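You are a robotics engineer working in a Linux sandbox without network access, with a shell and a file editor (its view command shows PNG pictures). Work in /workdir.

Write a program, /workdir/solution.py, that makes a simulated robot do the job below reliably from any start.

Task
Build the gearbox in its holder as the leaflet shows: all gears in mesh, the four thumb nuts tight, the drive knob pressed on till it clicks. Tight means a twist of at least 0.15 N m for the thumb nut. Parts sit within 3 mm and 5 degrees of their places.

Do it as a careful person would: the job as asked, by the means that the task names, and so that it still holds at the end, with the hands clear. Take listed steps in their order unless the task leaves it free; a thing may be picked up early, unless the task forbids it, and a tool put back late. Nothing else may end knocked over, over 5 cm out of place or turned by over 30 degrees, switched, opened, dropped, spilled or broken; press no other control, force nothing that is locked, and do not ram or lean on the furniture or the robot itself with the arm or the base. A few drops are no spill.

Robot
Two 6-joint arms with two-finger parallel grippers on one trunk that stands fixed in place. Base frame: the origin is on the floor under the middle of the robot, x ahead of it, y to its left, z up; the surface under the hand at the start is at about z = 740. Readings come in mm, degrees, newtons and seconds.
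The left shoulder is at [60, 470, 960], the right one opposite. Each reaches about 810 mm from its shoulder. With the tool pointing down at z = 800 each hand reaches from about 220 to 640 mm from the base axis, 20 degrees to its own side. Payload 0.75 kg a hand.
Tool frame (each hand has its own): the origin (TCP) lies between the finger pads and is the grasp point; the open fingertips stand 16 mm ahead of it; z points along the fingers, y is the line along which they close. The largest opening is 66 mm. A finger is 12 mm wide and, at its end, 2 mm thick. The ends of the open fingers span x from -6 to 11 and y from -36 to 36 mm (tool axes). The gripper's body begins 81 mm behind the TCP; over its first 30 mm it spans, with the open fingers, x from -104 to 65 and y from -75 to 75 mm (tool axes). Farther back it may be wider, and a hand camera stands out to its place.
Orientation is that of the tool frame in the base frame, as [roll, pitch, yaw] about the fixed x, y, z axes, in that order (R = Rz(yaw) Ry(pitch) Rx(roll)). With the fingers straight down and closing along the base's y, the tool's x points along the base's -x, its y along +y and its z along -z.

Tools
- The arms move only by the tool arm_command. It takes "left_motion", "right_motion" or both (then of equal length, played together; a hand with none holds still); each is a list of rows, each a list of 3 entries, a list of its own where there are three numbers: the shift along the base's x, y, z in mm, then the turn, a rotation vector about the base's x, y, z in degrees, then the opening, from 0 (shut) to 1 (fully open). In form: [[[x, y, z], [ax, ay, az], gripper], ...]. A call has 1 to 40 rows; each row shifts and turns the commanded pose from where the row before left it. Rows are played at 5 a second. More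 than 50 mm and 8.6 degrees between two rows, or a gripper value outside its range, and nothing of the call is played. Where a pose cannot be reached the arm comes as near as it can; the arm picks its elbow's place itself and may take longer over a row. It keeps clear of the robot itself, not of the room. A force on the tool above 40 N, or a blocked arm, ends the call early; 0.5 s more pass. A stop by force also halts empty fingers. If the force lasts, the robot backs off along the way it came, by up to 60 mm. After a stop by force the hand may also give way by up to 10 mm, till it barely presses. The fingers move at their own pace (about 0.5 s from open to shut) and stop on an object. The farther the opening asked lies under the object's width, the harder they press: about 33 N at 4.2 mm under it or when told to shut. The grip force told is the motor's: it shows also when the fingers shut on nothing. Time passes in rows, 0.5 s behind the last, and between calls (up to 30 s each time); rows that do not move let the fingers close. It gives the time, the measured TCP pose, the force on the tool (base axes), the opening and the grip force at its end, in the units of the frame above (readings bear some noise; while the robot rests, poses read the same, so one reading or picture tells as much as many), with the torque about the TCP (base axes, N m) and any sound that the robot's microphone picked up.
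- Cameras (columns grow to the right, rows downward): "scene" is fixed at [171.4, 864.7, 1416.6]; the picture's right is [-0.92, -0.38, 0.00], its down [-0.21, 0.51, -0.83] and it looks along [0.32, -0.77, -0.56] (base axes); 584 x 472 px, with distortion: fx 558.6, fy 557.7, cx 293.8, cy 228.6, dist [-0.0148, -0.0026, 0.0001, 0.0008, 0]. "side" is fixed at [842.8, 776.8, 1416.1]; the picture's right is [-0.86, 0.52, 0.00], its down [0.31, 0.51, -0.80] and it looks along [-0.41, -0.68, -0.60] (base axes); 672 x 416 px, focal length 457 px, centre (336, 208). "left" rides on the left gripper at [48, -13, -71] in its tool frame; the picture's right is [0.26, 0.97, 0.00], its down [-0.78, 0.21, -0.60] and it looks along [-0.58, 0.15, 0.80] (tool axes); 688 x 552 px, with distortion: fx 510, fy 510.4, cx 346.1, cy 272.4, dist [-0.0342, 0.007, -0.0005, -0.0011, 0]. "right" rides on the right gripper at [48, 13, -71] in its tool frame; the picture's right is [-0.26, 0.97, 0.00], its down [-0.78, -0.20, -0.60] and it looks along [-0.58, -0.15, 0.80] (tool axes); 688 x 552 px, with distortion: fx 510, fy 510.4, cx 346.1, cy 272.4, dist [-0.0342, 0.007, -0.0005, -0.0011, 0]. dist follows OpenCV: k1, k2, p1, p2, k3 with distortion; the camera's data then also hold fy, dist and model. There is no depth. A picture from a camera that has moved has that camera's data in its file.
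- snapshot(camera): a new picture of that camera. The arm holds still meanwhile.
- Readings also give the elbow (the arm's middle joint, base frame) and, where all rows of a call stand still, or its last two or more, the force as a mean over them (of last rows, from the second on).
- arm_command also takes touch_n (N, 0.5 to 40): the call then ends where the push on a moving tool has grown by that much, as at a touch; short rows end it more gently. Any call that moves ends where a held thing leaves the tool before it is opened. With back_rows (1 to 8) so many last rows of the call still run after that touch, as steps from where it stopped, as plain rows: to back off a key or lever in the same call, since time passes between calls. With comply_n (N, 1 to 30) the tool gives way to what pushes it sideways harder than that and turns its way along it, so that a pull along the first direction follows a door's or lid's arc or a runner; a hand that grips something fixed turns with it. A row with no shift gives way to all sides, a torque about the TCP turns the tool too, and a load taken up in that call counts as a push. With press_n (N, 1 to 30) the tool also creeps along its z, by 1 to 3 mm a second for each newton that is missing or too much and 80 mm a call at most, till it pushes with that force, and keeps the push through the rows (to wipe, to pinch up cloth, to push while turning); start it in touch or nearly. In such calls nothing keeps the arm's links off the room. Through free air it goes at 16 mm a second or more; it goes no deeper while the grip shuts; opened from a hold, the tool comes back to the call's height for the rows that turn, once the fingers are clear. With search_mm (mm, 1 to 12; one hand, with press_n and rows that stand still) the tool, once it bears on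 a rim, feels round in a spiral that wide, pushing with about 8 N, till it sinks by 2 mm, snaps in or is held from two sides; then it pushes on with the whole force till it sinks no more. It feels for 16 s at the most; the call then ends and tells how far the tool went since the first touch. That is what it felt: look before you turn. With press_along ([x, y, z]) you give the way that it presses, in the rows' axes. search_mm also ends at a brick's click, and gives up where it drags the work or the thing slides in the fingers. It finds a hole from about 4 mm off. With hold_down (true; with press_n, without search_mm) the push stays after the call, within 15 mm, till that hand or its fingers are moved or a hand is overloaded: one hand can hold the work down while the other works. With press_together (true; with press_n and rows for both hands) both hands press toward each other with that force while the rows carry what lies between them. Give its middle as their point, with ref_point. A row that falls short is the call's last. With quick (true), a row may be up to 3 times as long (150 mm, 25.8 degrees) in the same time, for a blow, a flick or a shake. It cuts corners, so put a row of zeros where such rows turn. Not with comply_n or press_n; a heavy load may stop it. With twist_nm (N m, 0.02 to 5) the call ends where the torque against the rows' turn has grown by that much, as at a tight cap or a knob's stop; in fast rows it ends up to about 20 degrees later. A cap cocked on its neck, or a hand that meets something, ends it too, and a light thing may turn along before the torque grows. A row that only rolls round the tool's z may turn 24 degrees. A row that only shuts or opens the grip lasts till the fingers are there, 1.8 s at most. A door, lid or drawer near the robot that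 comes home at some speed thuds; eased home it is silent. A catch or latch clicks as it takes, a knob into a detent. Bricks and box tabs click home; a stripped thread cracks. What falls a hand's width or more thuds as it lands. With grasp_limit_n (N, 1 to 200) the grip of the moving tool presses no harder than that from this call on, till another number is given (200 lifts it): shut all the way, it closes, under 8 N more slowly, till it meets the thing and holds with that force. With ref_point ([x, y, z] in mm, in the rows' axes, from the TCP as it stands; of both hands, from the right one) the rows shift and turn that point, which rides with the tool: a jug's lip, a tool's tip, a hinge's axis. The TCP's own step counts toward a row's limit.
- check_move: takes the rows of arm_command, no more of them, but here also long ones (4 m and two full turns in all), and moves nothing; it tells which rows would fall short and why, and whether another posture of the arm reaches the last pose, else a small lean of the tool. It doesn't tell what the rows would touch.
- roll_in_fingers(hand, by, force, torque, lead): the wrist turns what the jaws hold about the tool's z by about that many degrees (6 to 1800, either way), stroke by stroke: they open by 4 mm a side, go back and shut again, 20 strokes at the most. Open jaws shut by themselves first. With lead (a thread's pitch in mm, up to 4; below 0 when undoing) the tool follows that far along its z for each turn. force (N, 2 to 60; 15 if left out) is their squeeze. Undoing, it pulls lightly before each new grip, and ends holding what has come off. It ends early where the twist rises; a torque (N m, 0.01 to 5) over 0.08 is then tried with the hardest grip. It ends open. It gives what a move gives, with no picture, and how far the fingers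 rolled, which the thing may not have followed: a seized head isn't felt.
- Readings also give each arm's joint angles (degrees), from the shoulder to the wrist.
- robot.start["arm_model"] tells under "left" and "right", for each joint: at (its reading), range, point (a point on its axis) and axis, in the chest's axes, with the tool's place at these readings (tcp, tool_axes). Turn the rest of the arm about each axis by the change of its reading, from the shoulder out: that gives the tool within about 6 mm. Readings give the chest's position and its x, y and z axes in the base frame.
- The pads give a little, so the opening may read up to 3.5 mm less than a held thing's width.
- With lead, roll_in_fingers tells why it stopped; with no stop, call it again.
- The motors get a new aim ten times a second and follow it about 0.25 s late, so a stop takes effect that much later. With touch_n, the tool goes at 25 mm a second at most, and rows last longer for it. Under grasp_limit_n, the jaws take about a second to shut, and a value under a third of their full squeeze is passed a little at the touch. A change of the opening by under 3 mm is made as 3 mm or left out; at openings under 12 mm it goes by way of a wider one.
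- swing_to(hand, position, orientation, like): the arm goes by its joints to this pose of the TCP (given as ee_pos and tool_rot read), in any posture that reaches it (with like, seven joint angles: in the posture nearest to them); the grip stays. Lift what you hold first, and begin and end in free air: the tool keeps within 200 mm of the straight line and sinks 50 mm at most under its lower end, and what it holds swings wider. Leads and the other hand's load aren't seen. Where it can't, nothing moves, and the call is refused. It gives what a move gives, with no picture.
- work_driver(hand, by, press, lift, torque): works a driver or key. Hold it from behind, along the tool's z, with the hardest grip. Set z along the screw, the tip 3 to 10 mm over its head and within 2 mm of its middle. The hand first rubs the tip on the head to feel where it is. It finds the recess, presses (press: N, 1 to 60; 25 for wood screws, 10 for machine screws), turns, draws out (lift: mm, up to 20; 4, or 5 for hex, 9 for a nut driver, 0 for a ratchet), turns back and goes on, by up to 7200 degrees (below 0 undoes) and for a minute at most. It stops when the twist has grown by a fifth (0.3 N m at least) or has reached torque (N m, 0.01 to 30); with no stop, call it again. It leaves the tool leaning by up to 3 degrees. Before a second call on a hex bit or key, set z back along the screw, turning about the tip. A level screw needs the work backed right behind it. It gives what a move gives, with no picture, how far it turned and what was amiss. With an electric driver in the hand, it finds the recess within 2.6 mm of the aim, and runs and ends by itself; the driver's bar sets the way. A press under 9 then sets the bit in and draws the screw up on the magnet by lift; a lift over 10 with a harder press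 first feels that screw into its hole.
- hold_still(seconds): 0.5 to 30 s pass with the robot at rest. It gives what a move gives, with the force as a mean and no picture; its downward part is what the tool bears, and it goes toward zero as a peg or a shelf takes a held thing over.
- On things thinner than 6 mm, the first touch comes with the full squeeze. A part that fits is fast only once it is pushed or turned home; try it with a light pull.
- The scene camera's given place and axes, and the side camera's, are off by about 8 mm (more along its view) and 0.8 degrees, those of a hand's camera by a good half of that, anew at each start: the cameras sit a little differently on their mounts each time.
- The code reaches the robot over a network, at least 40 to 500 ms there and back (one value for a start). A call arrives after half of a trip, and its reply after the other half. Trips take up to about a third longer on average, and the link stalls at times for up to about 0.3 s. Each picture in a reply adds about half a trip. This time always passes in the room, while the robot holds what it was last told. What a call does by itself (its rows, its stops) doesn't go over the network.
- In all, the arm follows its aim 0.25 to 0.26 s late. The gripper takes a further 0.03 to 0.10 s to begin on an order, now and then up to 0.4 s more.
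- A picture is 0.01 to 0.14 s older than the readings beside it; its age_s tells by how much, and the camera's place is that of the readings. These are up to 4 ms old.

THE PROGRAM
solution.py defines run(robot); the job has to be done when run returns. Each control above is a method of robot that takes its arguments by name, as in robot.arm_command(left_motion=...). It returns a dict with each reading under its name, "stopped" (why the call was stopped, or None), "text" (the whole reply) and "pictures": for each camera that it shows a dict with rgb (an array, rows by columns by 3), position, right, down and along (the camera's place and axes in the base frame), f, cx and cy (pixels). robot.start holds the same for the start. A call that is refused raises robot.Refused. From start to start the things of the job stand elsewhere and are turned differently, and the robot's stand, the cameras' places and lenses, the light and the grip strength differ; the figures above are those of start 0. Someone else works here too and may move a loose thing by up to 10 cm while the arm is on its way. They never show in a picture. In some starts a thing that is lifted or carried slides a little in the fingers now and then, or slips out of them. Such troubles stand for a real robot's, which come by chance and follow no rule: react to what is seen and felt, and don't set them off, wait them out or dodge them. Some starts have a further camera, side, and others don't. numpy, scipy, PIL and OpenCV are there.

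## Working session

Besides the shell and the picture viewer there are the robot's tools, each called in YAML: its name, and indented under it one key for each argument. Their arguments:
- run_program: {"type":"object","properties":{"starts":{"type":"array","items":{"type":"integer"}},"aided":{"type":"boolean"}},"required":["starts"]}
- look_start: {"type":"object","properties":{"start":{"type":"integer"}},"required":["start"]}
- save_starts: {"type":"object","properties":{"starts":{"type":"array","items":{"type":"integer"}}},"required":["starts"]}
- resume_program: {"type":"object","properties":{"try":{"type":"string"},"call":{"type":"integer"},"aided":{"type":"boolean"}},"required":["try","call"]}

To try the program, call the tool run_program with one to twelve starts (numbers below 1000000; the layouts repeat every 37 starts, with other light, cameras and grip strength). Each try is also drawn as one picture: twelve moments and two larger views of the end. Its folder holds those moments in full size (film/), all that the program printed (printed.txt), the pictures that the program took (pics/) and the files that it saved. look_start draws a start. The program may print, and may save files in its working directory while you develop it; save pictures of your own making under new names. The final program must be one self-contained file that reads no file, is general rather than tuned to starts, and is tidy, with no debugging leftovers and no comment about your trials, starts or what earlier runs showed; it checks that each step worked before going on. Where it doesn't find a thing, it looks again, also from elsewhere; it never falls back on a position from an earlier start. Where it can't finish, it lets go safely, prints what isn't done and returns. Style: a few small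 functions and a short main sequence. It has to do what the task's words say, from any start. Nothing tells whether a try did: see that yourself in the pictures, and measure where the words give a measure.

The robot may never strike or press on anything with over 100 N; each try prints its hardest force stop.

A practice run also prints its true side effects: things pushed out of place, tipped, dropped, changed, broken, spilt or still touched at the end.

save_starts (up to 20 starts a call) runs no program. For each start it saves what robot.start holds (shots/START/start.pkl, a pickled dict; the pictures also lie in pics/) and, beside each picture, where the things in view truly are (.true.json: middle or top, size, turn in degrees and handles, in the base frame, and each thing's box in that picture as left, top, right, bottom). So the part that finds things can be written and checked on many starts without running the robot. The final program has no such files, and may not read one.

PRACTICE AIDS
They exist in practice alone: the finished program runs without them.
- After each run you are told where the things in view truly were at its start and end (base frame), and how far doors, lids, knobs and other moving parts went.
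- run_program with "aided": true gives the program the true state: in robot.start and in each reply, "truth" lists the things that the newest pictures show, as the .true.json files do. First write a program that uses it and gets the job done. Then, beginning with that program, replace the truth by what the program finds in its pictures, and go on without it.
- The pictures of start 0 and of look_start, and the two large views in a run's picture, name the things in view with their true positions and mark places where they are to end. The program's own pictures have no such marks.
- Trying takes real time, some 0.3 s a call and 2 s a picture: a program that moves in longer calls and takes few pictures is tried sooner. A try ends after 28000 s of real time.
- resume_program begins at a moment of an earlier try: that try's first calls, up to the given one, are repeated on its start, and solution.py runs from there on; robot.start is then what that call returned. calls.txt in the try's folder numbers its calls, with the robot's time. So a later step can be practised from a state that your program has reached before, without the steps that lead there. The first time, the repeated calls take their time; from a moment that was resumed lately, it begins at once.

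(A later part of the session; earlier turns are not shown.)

```bash
cd /workdir/dev; cat arm.py plan.py
```

```text
from vis import *

JOINT_AXES = (2, 1, 1, 0, 1, 0)
JOINT_LIMITS = np.array([[-170, -100, 5, -100, 9, -165], [170, 69.2, 172, 100, 120, 165]])
MASSES = ((1, (12, 0, 205), 0.79), (2, (105, 0, 0), 0.32), (3, (51, 0, 0), 0.41), (4, (47, 0, 0), 0.12), (5, (0, 0, 0), 0.7))
# Degrees by which each joint's aim has to lead it: always, per N m of load, in moving, and per N m in moving.
LEADS = np.array([[0, 0, 0.17, 0], [0, -0.19, 0.5, 0.085], [0, -0.13, 0.22, 0.055],
                  [0, -0.8, 0.1, 0.2], [0, -0.75, 0.1, 0.2], [0, 0, 0.14, 0]])
LEAD_SPREAD = np.array([[0.03, 0, 0.06, 0], [0.15, 0.03, 0.15, 0.025], [0.1, 0.03, 0.1, 0.02],
                        [0.05, 0.4, 0.05, 0.1], [0.05, 0.25, 0.05, 0.1], [0.03, 0, 0.05, 0]])
LEAST_STEP = np.array([0.05, 0.1, 0.15, 0.2, 0.12, 0.2])
BREAKAWAY = np.array([0.25, 0.3, 0.5, 0.7, 0.7, 0.7])
RELUCTANCE = np.array([0.02, 0.02, 3, 0.1, 0.05, 0.002])


class Setback(Exception):
    """Something went amiss that another try may mend."""


def links(q):
    """Frames of the six joints and of the tool, from the shoulder."""
    frames, T = [], np.eye(4)
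    for axis, angle, (x, z) in zip(JOINT_AXES, np.radians(q - (0, 0, 90, 0, 0, 0)),
                                   ((0, 0), (0, 0), (59.55, 300), (200, 0), (100, 0), (105, 0))):
        step, i, j = shift(x, 0, z), (axis + 1) % 3, (axis + 2) % 3
        step[i, i] = step[j, j] = np.cos(angle)
        step[j, i], step[i, j] = np.sin(angle), -np.sin(angle)
        T = T @ step
        frames.append(T)
    return frames + [T @ np.array([[0, 0, 1, 95.0], [0, 1, 0, 0], [-1, 0, 0, 0], [0, 0, 0, 1]])]


def jacobian(q, point=(0, 0, 0)):
    """Shift (mm) of a point of the tool and its turn (degrees), in base axes, for each degree of each joint."""
    frames = links(q)
    axes = np.array([T[:3, a] for T, a in zip(frames, JOINT_AXES)])
    arms = apply(frames[-1], point) - [T[:3, 3] for T in frames[:6]]
    return np.c_[np.radians(np.cross(axes, arms)), axes].T


def gravity(q):
    """Torque (N m) that the arm's weight puts on each joint."""
    frames = links(q)
    pulls = [(k, apply(frames[k], centre), 9.81e-3 * mass) for k, centre, mass in MASSES]
    return np.array([sum(weight * ((p[0] - T[0, 3]) * T[1, axis] - (p[1] - T[1, 3]) * T[0, axis]) for k, p, weight in pulls if k >= j)
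                     for j, (T, axis) in enumerate(zip(frames, JOINT_AXES))])


def solve_joints(T):
    """Joint angles for a tool pose given from the shoulder, and how far the wrist is stretched (mm)."""
    wrist = T[:3, 3] - 200 * T[:3, 2]
    upper, far = np.hypot(59.55, 300), np.linalg.norm(wrist)
    at_shoulder = np.arccos(np.clip((upper ** 2 + far ** 2 - 300 ** 2) / (2 * upper * far), -1, 1))
    at_elbow = np.arccos(np.clip((far ** 2 - upper ** 2 - 300 ** 2) / (2 * upper * 300), -1, 1))
    kink = np.arctan2(59.55, 300)
    waist, shoulder = np.arctan2(wrist[1], wrist[0]), np.arccos(wrist[2] / far) - at_shoulder - kink
    c, s = np.cos(waist), np.sin(waist)
    cp, sp = np.sin(shoulder + at_elbow + kink), -np.cos(shoulder + at_elbow + kink)
    R = np.array([[c * cp, s * cp, -sp], [-s, c, 0], [c * sp, s * sp, cp]]) @ T[:3, :3]
    return np.degrees([waist, shoulder, at_elbow + kink, np.arctan2(R[1, 2], -R[2, 2]),
                       np.arccos(np.clip(R[0, 2], -1, 1)), np.arctan2(R[0, 1], -R[0, 0])]), far


def gap(A, B):
    """Shift and turn, in base axes, that take pose A to pose B."""
    return np.r_[B[:3, 3] - A[:3, 3], twist(frame(rot=B[:3, :3] @ A[:3, :3].T))[3:]]


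def nudge(J, miss):
    """Steps of the shoulder, and of as few other joints as will do, that take up a miss."""
    ways = []
    for used in product((0, 1), (1,), *4 * [(0, 1)]):
        A = J * used
        step = np.linalg.solve(A.T @ A + 0.01 * np.eye(6), A.T @ miss)
        if np.delete(np.abs(step) >= LEAST_STEP * used, 1).all():
            ways.append((np.sum((miss - A @ step) ** 2) + 0.5 * np.sum((A * LEAST_STEP) ** 2) + 0.01 * step @ step, step))
    return min(ways, key=lambda way: way[0])[1]


def leaning(heading, lean):
    """Tool orientation with the fingers down, tipped by lean toward the heading; they close level."""
    return turn(z=heading) @ turn(y=180 - lean)


def heading_of(T):
    return yaw_of(T @ turn(y=-180))


def told_pose(position, orientation):
    return frame(position, Rotation.from_euler('xyz', orientation, degrees=True).as_matrix())


def camera_pose(data):
    U, _, V = np.linalg.svd(np.array([data['right'], data['down'], data['along']]).T)
    return frame(data['position'], U @ V)


class Arm:
    """One arm. Poses are true ones: the arm's build errors, its sag and its friction are made up for here."""

    def __init__(self, robot, name):
        self.robot, self.name = robot, name
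        start = robot.start
        self.shoulder = np.add(start['chest position'], start['arm_model'][name]['point'][1])
        self.side = 1 if name == 'left' else -1
        self.signs = np.array([-self.side, 1, 1, -self.side, 1, -self.side])
        self.given_mount = untwist(np.array([48.1, -12.8, -70.8, -31.14, -23.97, 72.44]) if name == 'left' else
                                   np.array([48.1, 12.8, -70.8, -25.67, -33.36, 100.79]))
        self.leads, self.doubts = LEADS.copy(), np.array([np.diag(spread ** 2) for spread in LEAD_SPREAD])
        self.set_errors(np.zeros(17))
        self.opening, self.anchored, self.heard = 66.0, False, []
        self.read(start)
        self.command = self.motor_pose(self.at_ease())

    def set_errors(self, errors):
        """Errors of the six joint zeros, of the camera's mount (six) and of the arm's foot (five)."""
        self.errors, self.zeros = errors, errors[:6]
        self.mount = self.given_mount @ untwist(errors[6:12])
        self.foot = shift(*self.shoulder) @ untwist(np.r_[errors[12:], 0])

    def motor_pose(self, q):
        return shift(*self.shoulder) @ links(q)[-1]

    def pose_at(self, q):
        return self.foot @ links(q + self.zeros)[-1]

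    @property
    def pose(self):
        return self.pose_at(self.q)

    def joints_for(self, T):
        return solve_joints(inv(self.foot) @ T)[0] - self.zeros

    def strain(self, T):
        """How hard this pose is on the arm: 0 well within its limits, endless beyond them."""
        q, far = solve_joints(inv(self.foot) @ T)
        q = q - self.zeros
        if far > 602 or (q < JOINT_LIMITS[0]).any() or (q > JOINT_LIMITS[1]).any():
            return np.inf
        return max(far - 570, 0) / 15 + max(far - 590, 0) / 2 + max(q[1] - 66, 0) + max(24 - q[4], 0) / 6

    def bearing(self, point):
        return np.degrees(np.arctan2(point[1] - self.shoulder[1], point[0] - self.shoulder[0]))

    def swing(self, T):
        """How far the tool's heading is turned from the way in which the arm points."""
        return wrap(heading_of(T) - self.bearing(T[:3, 3]))

    def match_joints(self, q, T, weight):
        """Joint angles near these that give the pose, which is the finer reading."""
        J, W = jacobian(q), np.square([1, 1, 1, weight, weight, weight])
        return q + np.linalg.solve(J.T @ (J * W[:, None]) + np.eye(6), J.T @ (W * gap(self.motor_pose(q), T)))

    def read(self, reply):
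        told = told_pose(reply[self.name + '_ee_pos'], reply[self.name + '_tool_rot'])
        self.angles = reply[self.name + '_joint angles']
        self.q = self.match_joints(np.array(self.angles)[[0, 1, 3, 4, 5, 6]] * self.signs, told, 1)
        self.width, self.push = reply[self.name + '_width'], reply[self.name + '_contact_force'][2]
        self.moment = np.array(reply[self.name + '_moment'])
        self.heard += [reply['heard']] if reply.get('heard') else []
        self.reply = reply

    def look(self):
        data = self.robot.snapshot(camera=self.name)['pictures'][self.name]
        told = frame(self.motor_pose(self.q)[:3, 3], (camera_pose(data) @ inv(self.given_mount))[:3, :3])
        self.q = self.match_joints(self.q, told, 10)
        return data

    def terms(self, q, way, push=0):
        load = gravity(q) + (push * np.degrees(jacobian(q)[2]) / 1000 if push else 0)
        return np.c_[np.ones(6), load, way, way * np.abs(load)]

    def aim_for(self, q, way, push=0):
        """Aims that bring the joints to q, each moving its way (0: at rest), while the tool bears down with push."""
        return q + (self.leads * self.terms(q, way, push)).sum(1)

    def at_ease(self):
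        return self.aim_for(self.q, np.zeros(6))

    def learn(self, way):
        """Take note of the leads at which the joints that went these ways have come to rest."""
        for j, x in enumerate(self.terms(self.q, way)):
            if way[j]:
                P = self.doubts[j] + np.diag((0.15 * LEAD_SPREAD[j]) ** 2)
                gain = P @ x / (x @ P @ x + 0.18 ** 2)
                self.leads[j] += gain * np.clip(self.aim[j] - self.q[j] - x @ self.leads[j], -0.6, 0.6)
                self.doubts[j] = P - np.outer(gain, x @ P)

    def anchor(self):
        """Swing to where the tool is anyway, so that rows start from a known command."""
        if not self.anchored:
            T = self.motor_pose(self.at_ease())
            position, orientation = T[:3, 3].round(1), Rotation.from_matrix(T[:3, :3]).as_euler('xyz', degrees=True).round(1)
            try:
                self.read(self.robot.swing_to(hand=self.name, position=position.tolist(), orientation=orientation.tolist(), like=self.angles))
                self.command, self.anchored = told_pose(position, orientation), not self.reply['stopped']
            except self.robot.Refused:
                pass

    def rows_to(self, T, longest):
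        """Rows that take the command to this pose; they are rounded as the robot rounds them."""
        step, rows = gap(self.command, T), []
        for left in range(int(max(np.linalg.norm(step[:3]) / 49, np.linalg.norm(step[3:]) / 8.5) / longest) + 1, 0, -1):
            step = gap(self.command, T) / left
            move, spin = step[:3].round(1), step[3:].round(2)
            self.command = frame(self.command[:3, 3] + move, (turn(*spin) @ self.command)[:3, :3])
            rows.append([move.tolist(), spin.tolist(), min(self.opening / 66, 1.0)])
        return rows

    def play(self, aims, opening=None, after=0, **options):
        """Send joint aims as rows of the arm's command; the opening changes after so many of them."""
        rows = []
        for k, aim in enumerate(aims):
            if opening is not None and k == after:
                self.opening = float(opening)
            rows += self.rows_to(self.motor_pose(aim), 3 if options.get('quick') else 1)
        self.aim = aims[-1]
        for k in range(0, len(rows), 40):
            self.read(self.robot.arm_command(**{self.name + '_motion': rows[k:k + 40]}, **options))
            if self.reply['stopped']:
                self.command, self.anchored = self.motor_pose(self.q), False
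                raise Setback(f'the {self.name} arm {self.reply["stopped"]}')

    def path(self, A, B, speed):
        """Poses from A to B, swinging about the shoulder, a row apart and easing in and out."""
        ends = []
        for T in (A, B):
            bearing = self.bearing(T[:3, 3])
            place = apply(turn(z=-bearing), T[:3, 3] - self.shoulder)
            ends.append(np.r_[bearing, place, self.swing(T), twist(turn(y=-180) @ turn(z=-heading_of(T)) @ T)[3:]])
        whole, step = gap(A, B), ends[1] - ends[0]
        n = int(max(np.linalg.norm(whole[:3]) / speed, np.linalg.norm(whole[3:]) / 6, abs(step[4]) / 7)) + 2
        t = np.arange(1, n + 1) / n
        return [shift(*self.shoulder) @ turn(z=v[0]) @ shift(*v[1:4]) @ leaning(v[4], 0) @ turn(*v[5:])
                for v in ends[0] + np.outer(t - 0.4 * np.sin(2 * np.pi * t) / (2 * np.pi), step)]

    def aims_along(self, poses, push=0):
        """Aims that lead through these poses, and how far each joint has then gone since it last turned round."""
        aims, last, run = [], self.q, np.zeros(6)
        for goal in map(self.joints_for, poses):
            run, last = np.where((goal - last) * run > 0, run, 0) + goal - last, goal
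            aims.append(self.aim_for(goal, np.sign(run) * (np.abs(run) > 0.08), push))
        return aims, run

    def move(self, *poses, speed=35, settle=True, **options):
        """Go through free air, by way of these poses."""
        self.anchor()
        aims, run = self.aims_along([U for A, B in zip((self.pose,) + poses, poses) for U in self.path(A, B, speed)])
        self.play(aims + settle * aims[-1:], **options)
        if settle:
            say('   move', self.aim - self.q - (self.leads * self.terms(self.q, np.sign(run))).sum(1), np.sign(run) * (np.abs(run) > 0.8), twist(inv(poses[-1]) @ self.pose)[:3], 'F %.1f' % self.push)  # dev
            self.learn(np.sign(run) * (np.abs(run) > 0.8))

    def grip(self, opening, **options):
        """Move the fingers alone, with the joints at ease."""
        self.play(2 * [self.at_ease()], opening, after=1, **options)

    def line_up(self, T, point, lever, within):
        """Nudge the joints till a swing of the shoulder alone would bring the tool's point down to its place at T.

        The lever (mm) is how far from that point a wrong yaw tells."""
        q, weights = self.joints_for(T), np.array([1, 1, 1, 0.6, 0.6, np.radians(lever)])
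        q[1] += 7 / jacobian(q, point)[2, 1]
        if apply(self.pose, point)[2] - apply(T, point)[2] > 11:
            self.move(self.pose_at(q), speed=5)
        for tries in range(8):
            J = jacobian(self.q + self.zeros, point)
            miss = np.r_[apply(T, point) - apply(self.pose, point), gap(self.pose, T)[3:]]
            left = miss - J[:, 1] * miss[2] / J[2, 1]
            amiss, askew = np.hypot(*left[:2]) + lever * abs(np.radians(left[5])), np.hypot(*left[3:5]) > 0.9 + 0.1 * tries
            say('   line', (turn(z=-self.q[0])[:3, :3] @ left[:3])[:2], left[3:], 'h %.1f' % -miss[2], 'F %.1f' % self.push)  # dev
            if amiss > 25:
                raise Setback(f'the {self.name} arm does not get there')
            step = nudge(J * weights[:, None], miss * weights)
            height = step[1] * -J[2, 1]
            step[1] = 0 if 3.5 < height < 12 else (7 - height) / J[2, 1]
            way = np.sign(step) * (np.abs(step) > LEAST_STEP)
            if amiss < within + 0.08 * tries and not askew or not way.any() or tries == 7:
                return
            aim, kick = self.aim_for(self.q + step * np.abs(way), way), way * np.maximum(BREAKAWAY - np.abs(step), 0)
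            self.play([aim + kick, aim - 0.4 * kick, aim - 0.4 * kick])

    def sink(self, depth, toward=None, push=0):
        """Lower the tool by its shoulder; the other joints rest, or go to the pose given. Gives whether it was free."""
        J = jacobian(self.q + self.zeros)
        step = np.zeros(6) if toward is None else self.joints_for(toward) - self.q
        step[1] += (-depth - J[2] @ step) / J[2, 1]
        way = np.sign(step) * (np.abs(step) > 1.7 * LEAST_STEP)
        way[1] = 1
        n = int(depth / 2.5) + 1
        aims = [self.aim_for(self.q + step * (k + 1) / n, way, push) for k in range(n)]
        self.play(aims + aims[-1:])
        if self.push < 4.5 and not push:
            self.learn(np.eye(6)[1])
        return self.push < 6

    def spiral(self, T, point, radius, rocking):
        """Bear down lightly while the tool's point goes twice round its place at T, rocking by so many degrees."""
        weights = np.array([1, 1, 1, 0.15, 0.15, 0.3])
        J = jacobian(self.q + self.zeros, point) * weights[:, None]
        steps = np.linalg.solve(J.T @ J + np.diag(RELUCTANCE), J.T) * weights
        centre = np.r_[(apply(T, point) - apply(self.pose, point))[:2], -1, 0, 0, gap(self.pose, T)[5]]
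        aims, last = [], self.q
        for k, r in enumerate([*np.linspace(radius - 0.8, radius, 16), 0]):
            q = self.q + steps @ (centre + (r * np.cos(k * np.pi / 4), r * np.sin(k * np.pi / 4), 0, 0, 0, rocking * np.sin(k * 1.18)))
            way, last = np.tanh((q - last) / 0.05), q
            way[1] = 1
            aims.append(self.aim_for(q, way, push=1.5))
        self.play(aims + aims[-1:])
from cell import *

LEANS = (0, 8, 15, 20, 25, 30, 35, 40, 45, 50, 55)


def rate(arm, T, hand, posts):
    """Merit of a tool pose: clear of the posts, well within reach, and with the wrist little twisted."""
    swing = abs(arm.swing(T))
    strain = np.inf if swing > 145 else arm.strain(T)
    if strain < np.inf:
        strain = max(strain, arm.strain(shift(z=max(0, PLATE + 135 - T[2, 3])) @ T))
    if strain == np.inf or apply(T, BODY_SKIN)[:, 2].min() < TABLE + 6:
        return -np.inf
    room = room_for(arm, T, hand, posts)
    return -np.inf if room < 1 else -24 / min(room, 14) - strain - (swing / 60) ** 2


def best_pose(arm, poses, hand, posts):
    return max(((rate(arm, T, hand, posts), T) for T in poses), key=lambda pair: pair[0])


def best_stroke(arm, poses, hand, posts):
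    """Merit and poses of the best clockwise stroke, given tool poses 10 degrees apart all round a nut."""
    merits = np.array([rate(arm, T, hand, posts) for T in poses])
    strokes = [np.arange(k, k - n, -1) for k in range(len(poses)) for n in range(7, 24, 2)]
    merit, stroke = max(((merits[stroke].min() + len(stroke) / 3 - 4.5, stroke) for stroke in strokes), key=lambda pair: pair[0])
    return min(merit, -1.7), [poses[k] for k in stroke]


def choose_grip(cell, arm, thing, goals):
    """Merit, tool pose for taking the thing, and the pose in which the thing is then set down."""
    part, here, there = thing.part, cell.posts(thing, thing.pose), cell.posts(thing, goals[0])
    wide, narrow = (hand_skin(part.width, min(part.width + more, 66)) for more in (14, 7))
    ways = [(lean, 0, part.grips, wide) for lean in LEANS]
    if part in SMALL and not cell.is_over_gearbox(goals[0]):
        ways += [(lean, 8, part.corner_grips, hand_skin(part.width, 40, 66)) for lean in np.arange(22.5, 58, 2.5)]
    own = part.posts[1:] if part is RING else part.posts[2:]
    best = (-np.inf, None, None)
    for lean, cost, grips, hand in ways:
        cost += lean / 12 + max(lean - 35, 0) / 3
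        for grip in grips(lean):
            if -3.4 - cost < best[0] or part in (RING, OUTPUT, MIDDLE) and clearance(apply(grip, wide), own) < 3:
                continue
            take, pick = best_pose(arm, [thing.pose @ copy @ grip for copy in part.copies()], hand, here)
            if take - 1.7 - cost > best[0]:
                places = [goal @ copy @ grip for goal in goals for copy in part.copies()]
                if part is NUT and cell.is_over_gearbox(goals[0]):
                    put, (place, *_) = best_stroke(arm, places, narrow, there)
                else:
                    put, place = best_pose(arm, places, narrow, there)
                if take + put - cost > best[0]:
                    best = (take + put - cost, pick, place @ inv(pick) @ thing.pose)
    return best


def free_places(cell, thing):
    """Places on the table with room round them, those first that both arms reach best."""
    others = np.array([(*other.pose[:2, 3], other.part.radius) for other in cell.things if other is not thing] +
                      [(*cell.stand, 35)] * (cell.stand is not None))
    places = []
    for x in range(310 + int(thing.part.radius), 620, 15):
        for y in range(-360, 361, 15):
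            beside = np.maximum(np.abs(apply(inv(cell.holder), (x, y, PLATE))[:2]) - (65, 75), 0)
            room = min(np.linalg.norm(beside), (np.hypot(others[:, 0] - x, others[:, 1] - y) - others[:, 2]).min()) - thing.part.radius
            if room > 12:
                places.append((np.hypot(x - 60, abs(y) + 470) - 3 * min(room, 40), x, y))
    return [shift(x, y, TABLE) for _, x, y in sorted(places)]


def will_be_hemmed_in(cell, thing):
    """Whether the finished gearbox would leave no good grip on a loose thing."""
    part = thing.part
    hand, posts = hand_skin(part.width, min(part.width + 14, 66)), np.r_[cell.posts(thing), cell.posts_to_come()]
    poses = (thing.pose @ copy @ grip for lean in LEANS[:-2] for grip in part.grips(lean) for copy in part.copies())
    return 0 < thing.pose[0, 3] - cell.holder[0, 3] < 200 and not any(rate(arm, T, hand, posts) > -7 for T in poses for arm in cell.arms)


def choose_clearing(cell):
    """Arm, thing and goals for moving a thing aside that will be hemmed in and can be taken now; else None."""
    best = (-np.inf, None)
    for thing in cell.things:
        if not thing.built and not cell.is_over_gearbox(thing.pose) and will_be_hemmed_in(cell, thing):
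            stops = [place @ turn(z=a) for place in free_places(cell, thing)[:150:6] for a in thing.part.yaws(30)]
            for arm in cell.arms:
                merit, _, stop = choose_grip(cell, arm, thing, stops)
                if merit > best[0]:
                    best = (merit, (arm, thing, [shift(*stop[:3, 3]) @ turn(z=a) for a in thing.part.yaws(15)]))
    return best[1]


def choose_way(cell, things, goals):
    """Arm, thing and goals for the next pick: these goals if they can be reached well, else a place on the way."""
    merit, arm, thing = max(((choose_grip(cell, arm, thing, goals)[0], arm, thing) for thing in things for arm in cell.arms),
                            key=lambda way: way[0])
    best = (merit, arm, thing, goals)
    if merit > -13:
        return best[1:]
    places = free_places(cell, things[0])[:60:6]
    tries = [(thing, place) for place in places for thing in things]
    for count, (thing, place) in enumerate(tries):
        stops = [place @ turn(z=a) for a in thing.part.yaws(15)]
        (first, _, stop), arm = max(((choose_grip(cell, arm, thing, stops), arm) for arm in cell.arms), key=lambda way: way[0][0])
        if first > -np.inf:
            now, thing.pose = thing.pose, stop
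            second = max(choose_grip(cell, arm, thing, goals)[0] for arm in cell.arms)
            thing.pose = now
            if min(first, second) - 3 > best[0]:
                best = (min(first, second) - 3, arm, thing, [stop])
        if best[0] > -14 - count / 2:
            break
    if best[0] == -np.inf:
        raise Unfinished(f'no way was found to take the {things[0].part.name} to its place')
    return best[1:]
```

```bash
cd /workdir/dev; cat cell.py sim.py mock.py
```

```text
from arm import *
from parts import *

ERROR_SPREAD = np.array([1.5, 1, 1, 4, 3, 3, 4, 4, 4, 0.3, 0.3, 0.3, 8, 5, 3, 0.35, 0.35])
STANDING, CASING = (10, 10, 1.0, 0.2, 0.2, 10), (1, 1, 0.5, 0.1, 0.1, 0.4)
CORE_IN_VIEW, CORE_UNDER_LOAD = (1.5, 1.5, 0.1, 0.1, 0.1, 5), (0.4, 0.4, 0.4, 0.1, 0.1, 1.5)
WOOD = (24, 42, 0.35, 0.75, 0.3, 9)
SWEEP = ((15, 260, -30), (12, 440, -10), (-8, 440, -10), (-15, 260, -30), (-28, 440, -10),
         (-42, 270, -30), (-48, 440, -12), (-66, 400, -22), (-68, 270, -30))
HOLDER_VIEWS = ((0, 0, 0, 280), (-15, 0, 0, 260), (0, -30, 0, 240), (15, 0, -30, 220), (30, -30, 0, 230),
                (32, 0, 0, 200), (30, 30, 0, 230), (15, 0, 30, 220), (0, 30, 0, 240), (0, 0, 60, 320), (0, 0, -60, 320))
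PLATFORM = (185 - 1e5, 0, 1e5, 833)


class Unfinished(Exception):
    pass


class View(Picture):
    """A hand camera's picture, with the posture in which it was taken."""

    def __init__(self, arm):
        super().__init__(arm.look())
        self.arm, self.q = arm, arm.q
        self.fingers, self.hsv = (fingers_shape(arm.width), inv(arm.mount)), None
        hidden = np.zeros(self.rgb.shape[:2], np.uint8)
        for side in (-1, 1):
            corners = finger_corners(arm.width, side)
            corners[12:] = (corners[8:12] + corners[12:]) / 2
            cv2.fillConvexPoly(hidden, cv2.convexHull(self.project(apply(inv(arm.mount), corners)).astype(np.int32)), 1)
        self.clear = cv2.dilate(hidden, np.ones((9, 9))) == 0

    @property
    def camera(self):
        return self.arm.pose_at(self.q) @ self.arm.mount

    def on_level(self, uv, z):
        """Where the rays through these pixels meet the level z."""
        C = self.camera
        rays = self.rays(uv) @ C[:3, :3].T
        return C[:3, 3] + rays * (z - C[2, 3]) / np.minimum(rays[:, 2:], -0.05)

    def mask(self, colour):
        """The pixels of this colour, leaving out the hand's own fingers."""
        if self.hsv is None:
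            self.hsv = cv2.cvtColor(self.smooth / 255, cv2.COLOR_RGB2HSV)
            self.hsv[..., 0] = (self.hsv[..., 0] + 30) % 360 - 30
            wood = cv2.inRange(self.hsv, (24, 0.35, 0.15), (42, 0.68, 1)) > 0
            self.hsv[..., 2] /= np.percentile(self.hsv[wood, 2], 60) if wood.any() else 0.6
        return (cv2.inRange(self.hsv, colour[0::2], colour[1::2]) > 0) & self.clear

    def match(self, shape, guesses, reach, spread, others=()):
        """Best fit near these poses (base frame): the pose, the share of edge matched, and the share in view."""
        C = inv(self.camera)
        others = [self.fingers] + [(other, C @ T) for other, T in others]
        starts = self.search(shape, [C @ T for T in guesses], reach, others)[:3]
        fits = [self.fit(shape, T, spread, others, (5, 3, 2, 2), prior=C @ self.settle(inv(C) @ T, guesses[0])) for _, T in starts]
        if not fits:
            return guesses[0], 0.0, 0.0
        T, share, _ = max(fits, key=lambda fit: fit[1])
        eye = inv(T)[:3, 3]
        return inv(C) @ T, share, len(self.outline(shape, T, others)[0]) / (~shape.hides(shape.samples(eye)[0], eye)).sum()

    def settle(self, T, like):
        """T moved along its line of sight to the height of the other pose, and tilted as that is."""
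        eye = self.camera[:3, 3]
        place = eye + (T[:3, 3] - eye) * (like[2, 3] - eye[2]) / (T[2, 3] - eye[2])
        return frame(place, (like @ turn(z=yaw_of(inv(like) @ T)))[:3, :3])

    def spot(self, part, foot, holder, known):
        """Share of matched edge and pose of each such part that stands at this level, away from the known places."""
        found, wood = [], self.mask(WOOD)
        mask = cv2.morphologyEx(self.mask(part.colour).astype(np.uint8), cv2.MORPH_CLOSE, np.ones((3, 3)))
        if part is NUT:  # as dark as the holder's base
            base = apply(inv(self.camera) @ holder, loft((-15, -67, 67, -77, 77), (-10, -67, 67, -77, 77)))
            cv2.fillConvexPoly(mask, cv2.convexHull(self.project(base).astype(np.int32)), 0)
        for pixels in blobs(cv2.morphologyEx(mask, cv2.MORPH_OPEN, np.ones((2, 2)))):
            points = self.on_level(pixels, foot + 0.7 * part.posts[0, 3] * (part is not SUN) + 10 * (part is SUN))
            (x, y), radius = cv2.minEnclosingCircle(points[:, :2].astype(np.float32))
            if not 0.6 * part.radius < radius < 1.25 * part.radius + 12 or not within_reach(x, y) or \
                    any(np.hypot(x - T[0, 3], y - T[1, 3]) < part.radius for T in known):
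                continue
            around = Shape()
            around.circle(part.radius + (10 if foot == TABLE else 33), TABLE, x, y)
            uv = self.project(apply(inv(self.camera), around.points)).astype(int).clip(0, self.size - 1)
            if wood[uv[:, 1], uv[:, 0]].mean() < 0.3:
                continue
            guesses = [shift(x, y, foot) @ turn(z=a) for a in part.yaws(max(part.period / 18, 5))]
            T, share, seen = self.match(part.shape, guesses, 8 + part.radius / 3, STANDING)
            if share > 0.5 and seen > 0.7 and abs(T[2, 3] - foot) < 5:
                found.append((share * seen, upright(T)))
        return found


def within_reach(x, y):
    return x > 150 and np.hypot(x - 60, abs(y) - 470) < 800


def blobs(mask, least=30):
    count, labels, stats, _ = cv2.connectedComponentsWithStats(mask.astype(np.uint8))
    return [np.argwhere(labels == k)[:, ::-1] for k in range(1, count) if stats[k, cv2.CC_STAT_AREA] >= least]


class Thing:
    """A part as last seen: on the table, or built in."""

    def __init__(self, part, pose):
        self.part, self.shape, self.pose, self.built = part, part.shape, pose, False


class Cell:
    """The two arms and what is known of the table."""

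    def __init__(self, robot):
        self.arms = [Arm(robot, 'left'), Arm(robot, 'right')]
        self.holder, self.sightings, self.things, self.stand, self.busy = None, [], [], None, None
        self.casing, self.core, self.load, self.unseen = plate_shape(), None, None, 0

    def park(self, arm):
        arm.move(shift(z=max(0, 960 - arm.pose[2, 3])) @ arm.pose, shift(*arm.shoulder[:2], 1010) @ shift(270) @ leaning(0, 0))
        arm.anchored = False

    def use(self, arm):
        """Get the other arm out of this one's way."""
        for other in self.arms:
            if other is not arm and other.name == self.busy:
                self.park(other)
        self.busy = arm.name

    def sweep(self, arm, swing=0):
        """Pictures of this arm's half of the table."""
        views = []
        self.use(arm)
        arm.move(shift(z=max(0, 960 - arm.pose[2, 3])) @ arm.pose, settle=False)
        for bearing, reach, lean in SWEEP:
            arm.move(shift(*arm.shoulder[:2], 1010) @ turn(z=arm.side * bearing + swing) @ shift(reach) @ leaning(0, lean), opening=66)
            views.append(View(arm))
        return views

    def spot_holder(self, views):
        """The holder's pose as the best of these pictures shows it, or None."""
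        best, pose = 170, None
        for view in views:
            red, blue = view.smooth[..., 0], view.smooth[..., 2]
            white = ((blue > 0.7 * red) & (blue > 1.6 * np.median(blue))).astype(np.uint8)
            for pixels in blobs(cv2.morphologyEx(white, cv2.MORPH_OPEN, np.ones((13, 13))), 2000):
                (x, y), size, yaw = cv2.minAreaRect(view.on_level(pixels[::7], PLATE)[:, :2].astype(np.float32))
                if 75 < min(size) and max(size) < 135:
                    guesses = [inv(view.camera) @ shift(x, y, PLATE + z) @ turn(z=yaw + a + b)
                               for z in (-20, 0, 20) for a in (0, 90) for b in (-5, 0, 5)]
                    T, share = self.fit_holder(view, guesses, 30)[:2]
                    merit = share ** 2 * len(view.outline(HOLDER, T, [view.fingers])[0])
                    if merit > best:
                        best, pose = merit, upright(view.camera @ T)
        return pose

    def fit_holder(self, view, guesses, reach):
        fits = [view.fit(HOLDER, T, (20, 20, 20, 5, 5, 5), [view.fingers], (10, 8, 6, 4, 3, 2, 2))
                for _, T in view.search(HOLDER, guesses, reach, [view.fingers])[:3]]
        return max(fits, key=lambda fit: fit[1], default=(np.eye(4), 0.0, None))

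    def view_pose(self, arm, point, lean, swing, roll, distance, floor):
        """Tool pose from which the camera looks at the point, as near as the arm gets."""
        R = leaning(arm.bearing(point) + swing, lean) @ turn(z=roll)
        T = shift(*(point - apply(R @ arm.mount, (0, 0, distance)))) @ R
        T[2, 3] = max(T[2, 3], floor)
        for _ in range(60):
            if solve_joints(inv(arm.foot) @ T)[1] > 585:
                T[:2, 3] -= 0.01 * (T[:2, 3] - arm.shoulder[:2])
        return T

    def calibrate(self, arm):
        """Look at the holder from many sides, and learn the arm's errors from what is seen."""
        seen = 0
        self.use(arm)
        for lean, swing, roll, distance in HOLDER_VIEWS:
            arm.move(self.view_pose(arm, apply(self.holder, (0, 0, 35)), lean, swing, roll, distance, PLATE + 145))
            view = View(arm)
            guesses = [inv(view.camera) @ self.holder @ shift(z=z) @ turn(z=a)
                       for z in ((-20, -10, 0, 10, 20) if seen < 4 else (0,)) for a in ((-6, -3, 0, 3, 6) if seen < 4 else (0,))]
            T, share, info = self.fit_holder(view, guesses, 110 if seen < 4 else 30)
            if share > 0.62:
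                seen += 1
                self.add_sighting(view, T, info)
                self.adjust()
        return seen >= 7

    def add_sighting(self, view, T, info):
        spread = np.linalg.inv(info) + np.diag(np.square([0.15, 0.15, 0.15, 0.04, 0.04, 0.04]))
        self.sightings.append((view.arm, view.q, T, np.linalg.cholesky(np.linalg.inv(spread)).T))

    def adjust(self):
        """The arms' errors and the holder's place that agree best with all sightings."""
        def misses(x):
            self.holder = shift(x[0], x[1], PLATE) @ turn(z=x[2])
            for arm, errors in zip(self.arms, x[3:].reshape(2, -1)):
                arm.set_errors(errors)
            return np.array([W @ twist(inv(arm.pose_at(q) @ arm.mount @ T) @ self.holder) for arm, q, T, W in self.sightings])

        x = np.concatenate([self.holder[:2, 3], [yaw_of(self.holder)]] + [arm.errors for arm in self.arms])
        hold = np.diag(np.r_[0, 0, 0, np.tile(1 / ERROR_SPREAD ** 2, 2)])
        for _ in range(2):
            miss = misses(x)
            J = np.stack([(misses(x + 1e-3 * e) - miss) / 1e-3 for e in np.eye(len(x))], 2)
            weight = np.ones(len(miss))
            for _ in range(8):
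                step = -np.linalg.solve(np.einsum('n,nij,nik->jk', weight, J, J) + hold,
                                        np.einsum('n,nij,ni->j', weight, J, miss) + hold @ x)
                weight = 1 / (1 + ((miss + J @ step) ** 2).sum(1) / 25)
            x = x + step
        return misses(x)

    def missing(self, part):
        return part.count - sum(thing.part is part for thing in self.things)

    def note(self, views, least=0.7):
        """Add the parts that these pictures show well and that are not known yet; gives the doubtful finds."""
        doubtful = []
        for part in filter(self.missing, PARTS):
            known = [thing.pose for thing in self.things]
            found = [find for view in views for foot in part.feet for find in view.spot(part, foot, self.holder, known)]
            for merit, T in sorted(found, key=lambda find: -find[0]):
                if merit < least:
                    doubtful.append((part, T))
                elif self.missing(part) and self.is_free(T[:2, 3], part.radius / 2):
                    self.things.append(Thing(part, T))
                    if part is BEARING and T[2, 3] > TABLE + 8:
                        self.stand = T[:2, 3]
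        return doubtful

    def find(self, views):
        """Note what these pictures show, with a closer look at doubtful finds; gives whether all parts are known."""
        for part, T in self.note(views):
            if self.missing(part) and self.is_free(T[:2, 3], part.radius / 2):
                say('  closer', part.name, T[:3, 3])  # dev
                self.note([self.watch(self.arm_near(T), T[:3, 3], 220)], 0.62)
        return not any(map(self.missing, PARTS))

    def arm_near(self, T):
        return min(self.arms, key=lambda arm: np.linalg.norm(arm.shoulder - T[:3, 3]))

    def is_free(self, place, radius):
        return np.abs(apply(inv(self.holder), (*place, PLATE))[:2]).max() > 50 + radius and \
            all(np.linalg.norm(place - thing.pose[:2, 3]) > radius + 0.8 * thing.part.radius for thing in self.things)

    def is_over_gearbox(self, T):
        return np.abs((inv(self.holder) @ T)[:2, 3]).max() < 60

    def posts(self, but=None, at=None):
        """All that stands up from the table, as upright cylinders; for work at the gearbox, not its wide bodies."""
        posts = [(*apply(self.holder, (x, y, 0))[:2], 3, PLATE + STUD_TOP) for x, y in STUDS]
        posts += [(*apply(self.holder, (x, y, 0))[:2], 29, PLATE) for x in (-30, 30) for y in (-30, 30)] + [PLATFORM]
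        bearing, inside = but is not None and but.part is BEARING, at is not None and self.is_over_gearbox(at)
        if self.stand is not None and not bearing:
            posts += [(*self.stand, 35, TABLE + 6), (*self.stand, 7, TABLE + 23)]
        for thing in self.things:
            if thing is not but:
                posts += [post for post in thing.part.posts_at(thing.pose)
                          if not (thing.built and inside) or post[2] < 12 or post[3] > PLATE + 80 and not bearing]
        return np.array(posts)

    def posts_to_come(self):
        """The finished gearbox, as upright cylinders."""
        posts = [(0, 0, 44, 76), (0, 0, 16, 86), (0, 0, 4, SHAFT_TOP)] + [(x, y, 11, 92) for x, y in STUDS]
        return np.array([(*apply(self.holder, (x, y, 0))[:2], radius, PLATE + top) for x, y, radius, top in posts])

    def on_core(self, T):
        """This pose, shifted to the axis or the pin of the loose core that is nearest."""
        places = apply(self.core.pose, [(x, y, 0) for x, y in ((0, 0), *PINS)])[:, :2]
        return frame((*places[np.linalg.norm(places - T[:2, 3], axis=1).argmin()], T[2, 3]), T[:3, :3])

    def around(self, thing, T):
        """Shapes and poses of what may hide part of a thing at this pose."""
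        near = [(other.part.shape, other.pose) for other in self.things
                if other is not thing and np.linalg.norm(other.pose[:2, 3] - T[:2, 3]) < 100]
        return near + [(HOLDER, self.holder)]

    def register(self, view):
        """The small shift at which this picture shows the gearbox; the pose of its loose core is brought up to date."""
        C = inv(view.camera)
        others = [view.fingers] + ([(self.load.part.shape, C @ self.load.pose)] if self.load else [])
        T, share, _ = view.fit(self.casing, C @ self.holder, CASING, others, (8, 6, 4, 3, 2, 2), about=shift(z=50))
        error = inv(C) @ T @ inv(self.holder) if share > 0.58 else np.eye(4)
        self.unseen = self.unseen + 1 if share < 0.35 else 0
        if self.unseen > 3:
            raise Unfinished('the gearbox no longer sits in its holder')
        say('  casing', twist(shift(z=-50) @ inv(self.holder) @ inv(C) @ T @ shift(z=50)), 'share %.2f' % share, len(view.outline(self.casing, T, others)[0]))  # dev
        LOG[-1].setdefault('fits', []).append((self.casing, T))  # dev
        if self.core:
            C = C @ error
            others += [(self.casing, C @ self.holder)] + [(t.shape, C @ t.pose) for t in self.things if t.built and t.part is BEARING]
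            T, share, _ = view.fit(self.core.shape, C @ self.core.pose, CORE_UNDER_LOAD if self.load else CORE_IN_VIEW, others,
                                   (10, 8, 6, 4, 3, 2, 2))
            say('  core', twist(inv(self.core.pose) @ inv(C) @ T), twist(inv(self.holder) @ inv(C) @ T), 'share %.2f' % share, len(view.outline(self.core.shape, T, others)[0]))  # dev
            LOG[-1]['fits'].append((self.core.shape, T))  # dev
            if share > 0.55:
                self.core.pose = shift(*(inv(C) @ T)[:2, 3], self.core.pose[2, 3]) @ turn(z=yaw_of(inv(C) @ T))
        return error

    def watch(self, arm, point, distance=190, swing=0):
        """A picture of the point from above, with the hand clear of everything."""
        self.use(arm)
        lean = np.clip((np.linalg.norm(point[:2] - arm.shoulder[:2]) - 640) / 4, 0, 25) - np.clip((330 - point[0]) / 3, 0, 30)
        T, posts = self.view_pose(arm, point, lean, swing, 0, distance, TABLE + 70), self.posts()
        while room_for(arm, T, hand_skin(66), posts) < 18:
            T = self.view_pose(arm, point, lean, swing, 0, distance, T[2, 3] + 10)
        self.travel(arm, T, opening=66)
        return View(arm)

    def travel(self, arm, T, hang=20, **options):
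        """Go straight to the pose if the way is clear, else up, over and down; hang is how far the load reaches down."""
        high = PLATE + 112 + hang
        A = arm.pose
        hand, posts = hand_skin(arm.opening, options.get('opening', arm.opening)), self.posts()
        if self.load is None and all(room_for(arm, U, hand, posts) > 10 for U in arm.path(A, T, 12)):
            return arm.move(T, speed=25, **options)
        if A[2, 3] < high - 3:
            arm.move(shift(z=high - A[2, 3]) @ A, speed=25, settle=False)
        return arm.move(*[shift(z=high - T[2, 3]) @ T][:int(T[2, 3] < high - 3)], T, **options)
# symbolic run of the planner on every layout
import sys
exec(open('../solution.py').read())
class Rb: start=pickle.load(open('/workdir/shots/0/start.pkl','rb'))
N={p.name:p for p in PARTS}; N['gearbox cover']=COVER
LAY=pickle.load(open('/workdir/dev/layouts.pkl','rb'))
FOURTH={0:(377,314),1:(635,108),2:(356,158),3:(583,30),4:(460,110),5:(502,-270),6:(381,59),7:(349,216),8:(341,254),9:(364,-133),10:(673,196),11:(438,148),12:(418,-43),13:(323,-125),14:(391,277),15:(402,94),16:(449,-91),17:(354,-167),18:(330,-264),19:(395,274),20:(298,-40),21:(385,-162),22:(510,-250),23:(482,-78),24:(406,-52),25:(350,-262),26:(397,-19),27:(321,-70),28:(301,-54),29:(360,117),30:(521,125),31:(422,100),32:(482,-126),33:(315,-97),34:(379,111),35:(400,-239),36:(438,-28)}
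def make(s,seed=None):
    T,H,K,_=LAY[s]; c=Cell(Rb)
    if seed is not None:
        rng=np.random.default_rng(seed*100+s)
        for a in c.arms: a.set_errors(rng.normal(size=17)*ERROR_SPREAD*np.r_[.3,.3,.5,.7,.9,.5,np.zeros(11)])
    for t in T:
        p=N[t['name']]; c.things.append(Thing(p,shift(*t['centre'][:2],TABLE+16*(p is BEARING))@turn(z=t['yaw'])))
        if p is BEARING: c.stand=np.array(t['centre'][:2])
    c.things+=[Thing(KNOB,shift(*np.mean(K,0),TABLE)),Thing(NUT,shift(*FOURTH[s],TABLE))]
    P=np.array([(*t.pose[:2,3],t.part.radius) for t in c.things])
    if s==24: h=(480,300)
    elif H: h=np.round((H[-1]-(30,0))/50)*50+(30,0)
    else: h=max(((x,y) for x in (430,480,530) for y in range(-50,151,50)),key=lambda p:(np.maximum(np.abs(P[:,:2]-p)-(65,75),0).max(1)-P[:,2]).min())
    c.holder=shift(*h,PLATE)
    return c
def info(arm,pick):
    pass
    q=arm.joints_for(pick); return 'lean %.0f q2 %.0f q4 %.0f q5 %.0f'%(180-tilt_of(pick),q[1],q[3],q[4])
def do(c,step,out):
    for _ in range(4):
        arm,thing,goals,direct=next_pick(c,step)
        merit,pick,goal=choose_grip(c,arm,thing,goals)
        place=goal@inv(thing.pose)@pick; q=np.array([arm.joints_for(U) for U in (pick,place)])
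        if merit<-13 or not direct or q[:,4].min()<22: out.append(f'{thing.part.name[:3]}{"" if direct else "->"}({thing.pose[0,3]:.0f},{thing.pose[1,3]:.0f}) {merit:.0f} {"CORNER " if thing.part in SMALL and np.hypot(*apply(inv(thing.pose)@pick,PAD)[:2])>5 else ""}{arm.name[0]} {info(arm,pick)}/{q[1,4]:.0f}')
        thing.pose=upright(goal)
        if direct:
            seat=step.seat_near(goal); thing.pose=seat.copy(); thing.built=True; take_in(c,thing,seat); return thing
    raise Unfinished('loop')
if __name__=='__main__':
  for s in eval(sys.argv[1]):
    c=make(s,int(sys.argv[2]) if len(sys.argv)>2 else None); out=[]; t0=time.time()
    try:
        if 'clear_behind' in globals():
            def shift_aside(cell,thing,arm,goals):
                m,pick,goal=choose_grip(cell,arm,thing,goals); out.append(f'EARLY {thing.part.name[:3]}({thing.pose[0,3]:.0f},{thing.pose[1,3]:.0f}) {m:.0f} {arm.name[0]} {info(arm,pick)}'); thing.pose=upright(goal)
            clear_behind(c)
        for step in stack(c): do(c,step,out)
        for stud in CROSSWISE:
            n=do(c,Step(NUT,at(c,NUT_FREE,stud),[2],1.3,-.8),out); n.pose[2,3]=PLATE+77
        do(c,Step(KNOB,at(c,91),[8.7],4.5,.5),out)
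    except Unfinished as e: out.append('FAIL '+str(e)+str([t.pose[:2,3] for t in c.things if not t.built and t.part.name in str(e)]))
    print(s,c.holder[:2,3],'%.0fs'%(time.time()-t0),' | '.join(out),flush=True)
import sys
exec(open('../solution.py').read())
import os; os.chdir('/tmp')
class Fake:
    class Refused(Exception): pass
    def __init__(s):
        s.start=pickle.load(open('/workdir/shots/%s/start.pkl'%sys.argv[2],'rb')); s.r=dict(s.start); s.t=0; s.A={n:Arm(s,n) for n in('left','right')}
        s.cmd={n:a.command for n,a in s.A.items()}
    def follow(s,n):
        a=s.A[n]; aim=solve_joints(inv(shift(*a.shoulder))@s.cmd[n])[0]
        for _ in range(2):
            mid=aim-(a.aim_for(a.q,np.zeros(6))-a.q); band=a.aim_for(a.q,np.ones(6))-a.at_ease(); a.q=np.clip(a.q,mid-band,mid+band)
        T=a.motor_pose(a.q); q=a.q*a.signs
        s.r.update({n+'_ee_pos':T[:3,3].tolist(),n+'_tool_rot':Rotation.from_matrix(T[:3,:3]).as_euler('xyz',degrees=True).tolist(),n+'_joint angles':[q[0],q[1],0,*q[2:]]})
    def out(s): s.t+=.7; return {**s.r,'time':s.t,'stopped':None,'text':'time'}
    def swing_to(s,hand,position,orientation,like):
        s.cmd[hand]=frame(position,Rotation.from_euler('xyz',orientation,degrees=True).as_matrix()); s.follow(hand); return s.out()
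    def arm_command(s,left_motion=None,right_motion=None,**o):
        n='left' if left_motion else 'right'; rows=left_motion or right_motion; assert len(rows)<=40
        for p,r,g in rows:
            assert np.linalg.norm(p)<=50*(1+2*o.get('quick',0)) and np.linalg.norm(r)<=8.6*(1+2*o.get('quick',0))
            s.cmd[n]=frame(s.cmd[n][:3,3]+np.round(p,1),(turn(*np.round(r,2))@s.cmd[n])[:3,:3]); s.follow(n); s.t+=.2; s.r[n+'_width']=max(g*66,WIDTH[0])
        return s.out()
    def snapshot(s,camera):
        a=s.A[camera]; C=a.motor_pose(a.q)@a.given_mount
        return {'pictures':{camera:{**s.start['pictures'][camera],'position':C[:3,3],'right':C[:3,0],'down':C[:3,1],'along':C[:3,2]}}}
WIDTH=[22]
_take=take
def take(cell,arm,thing,goals):
    WIDTH[0]=thing.part.width; return _take(cell,arm,thing,goals)
Picture.fit=lambda s,shape,T,*a,**k:(T,.9,np.eye(6))
View.match=lambda s,shape,G,*a:(G[0],.9,1)
_r=restore
def restore(robot,run,name):
    c=_r(robot,run,name)
    for a in c.arms: a.read(robot.start); a.aim=a.at_ease(); a.anchored=False; a.side=1 if a.name=='left' else -1
    return c
_s=Arm.sink
def sink(s,depth,toward=None,push=0):
    if push: s.heard.append('snap'); return False
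    if np.random.rand()<.15: return False
    return _s(s,depth,toward,push)
Arm.sink=sink
twist_felt=lambda arm: .3*(np.random.rand()<.3)
def survey(c):
    d=restore(c.arms[0].robot,sys.argv[1],'survey'); c.__dict__.update(d.__dict__)
run(Fake())
```

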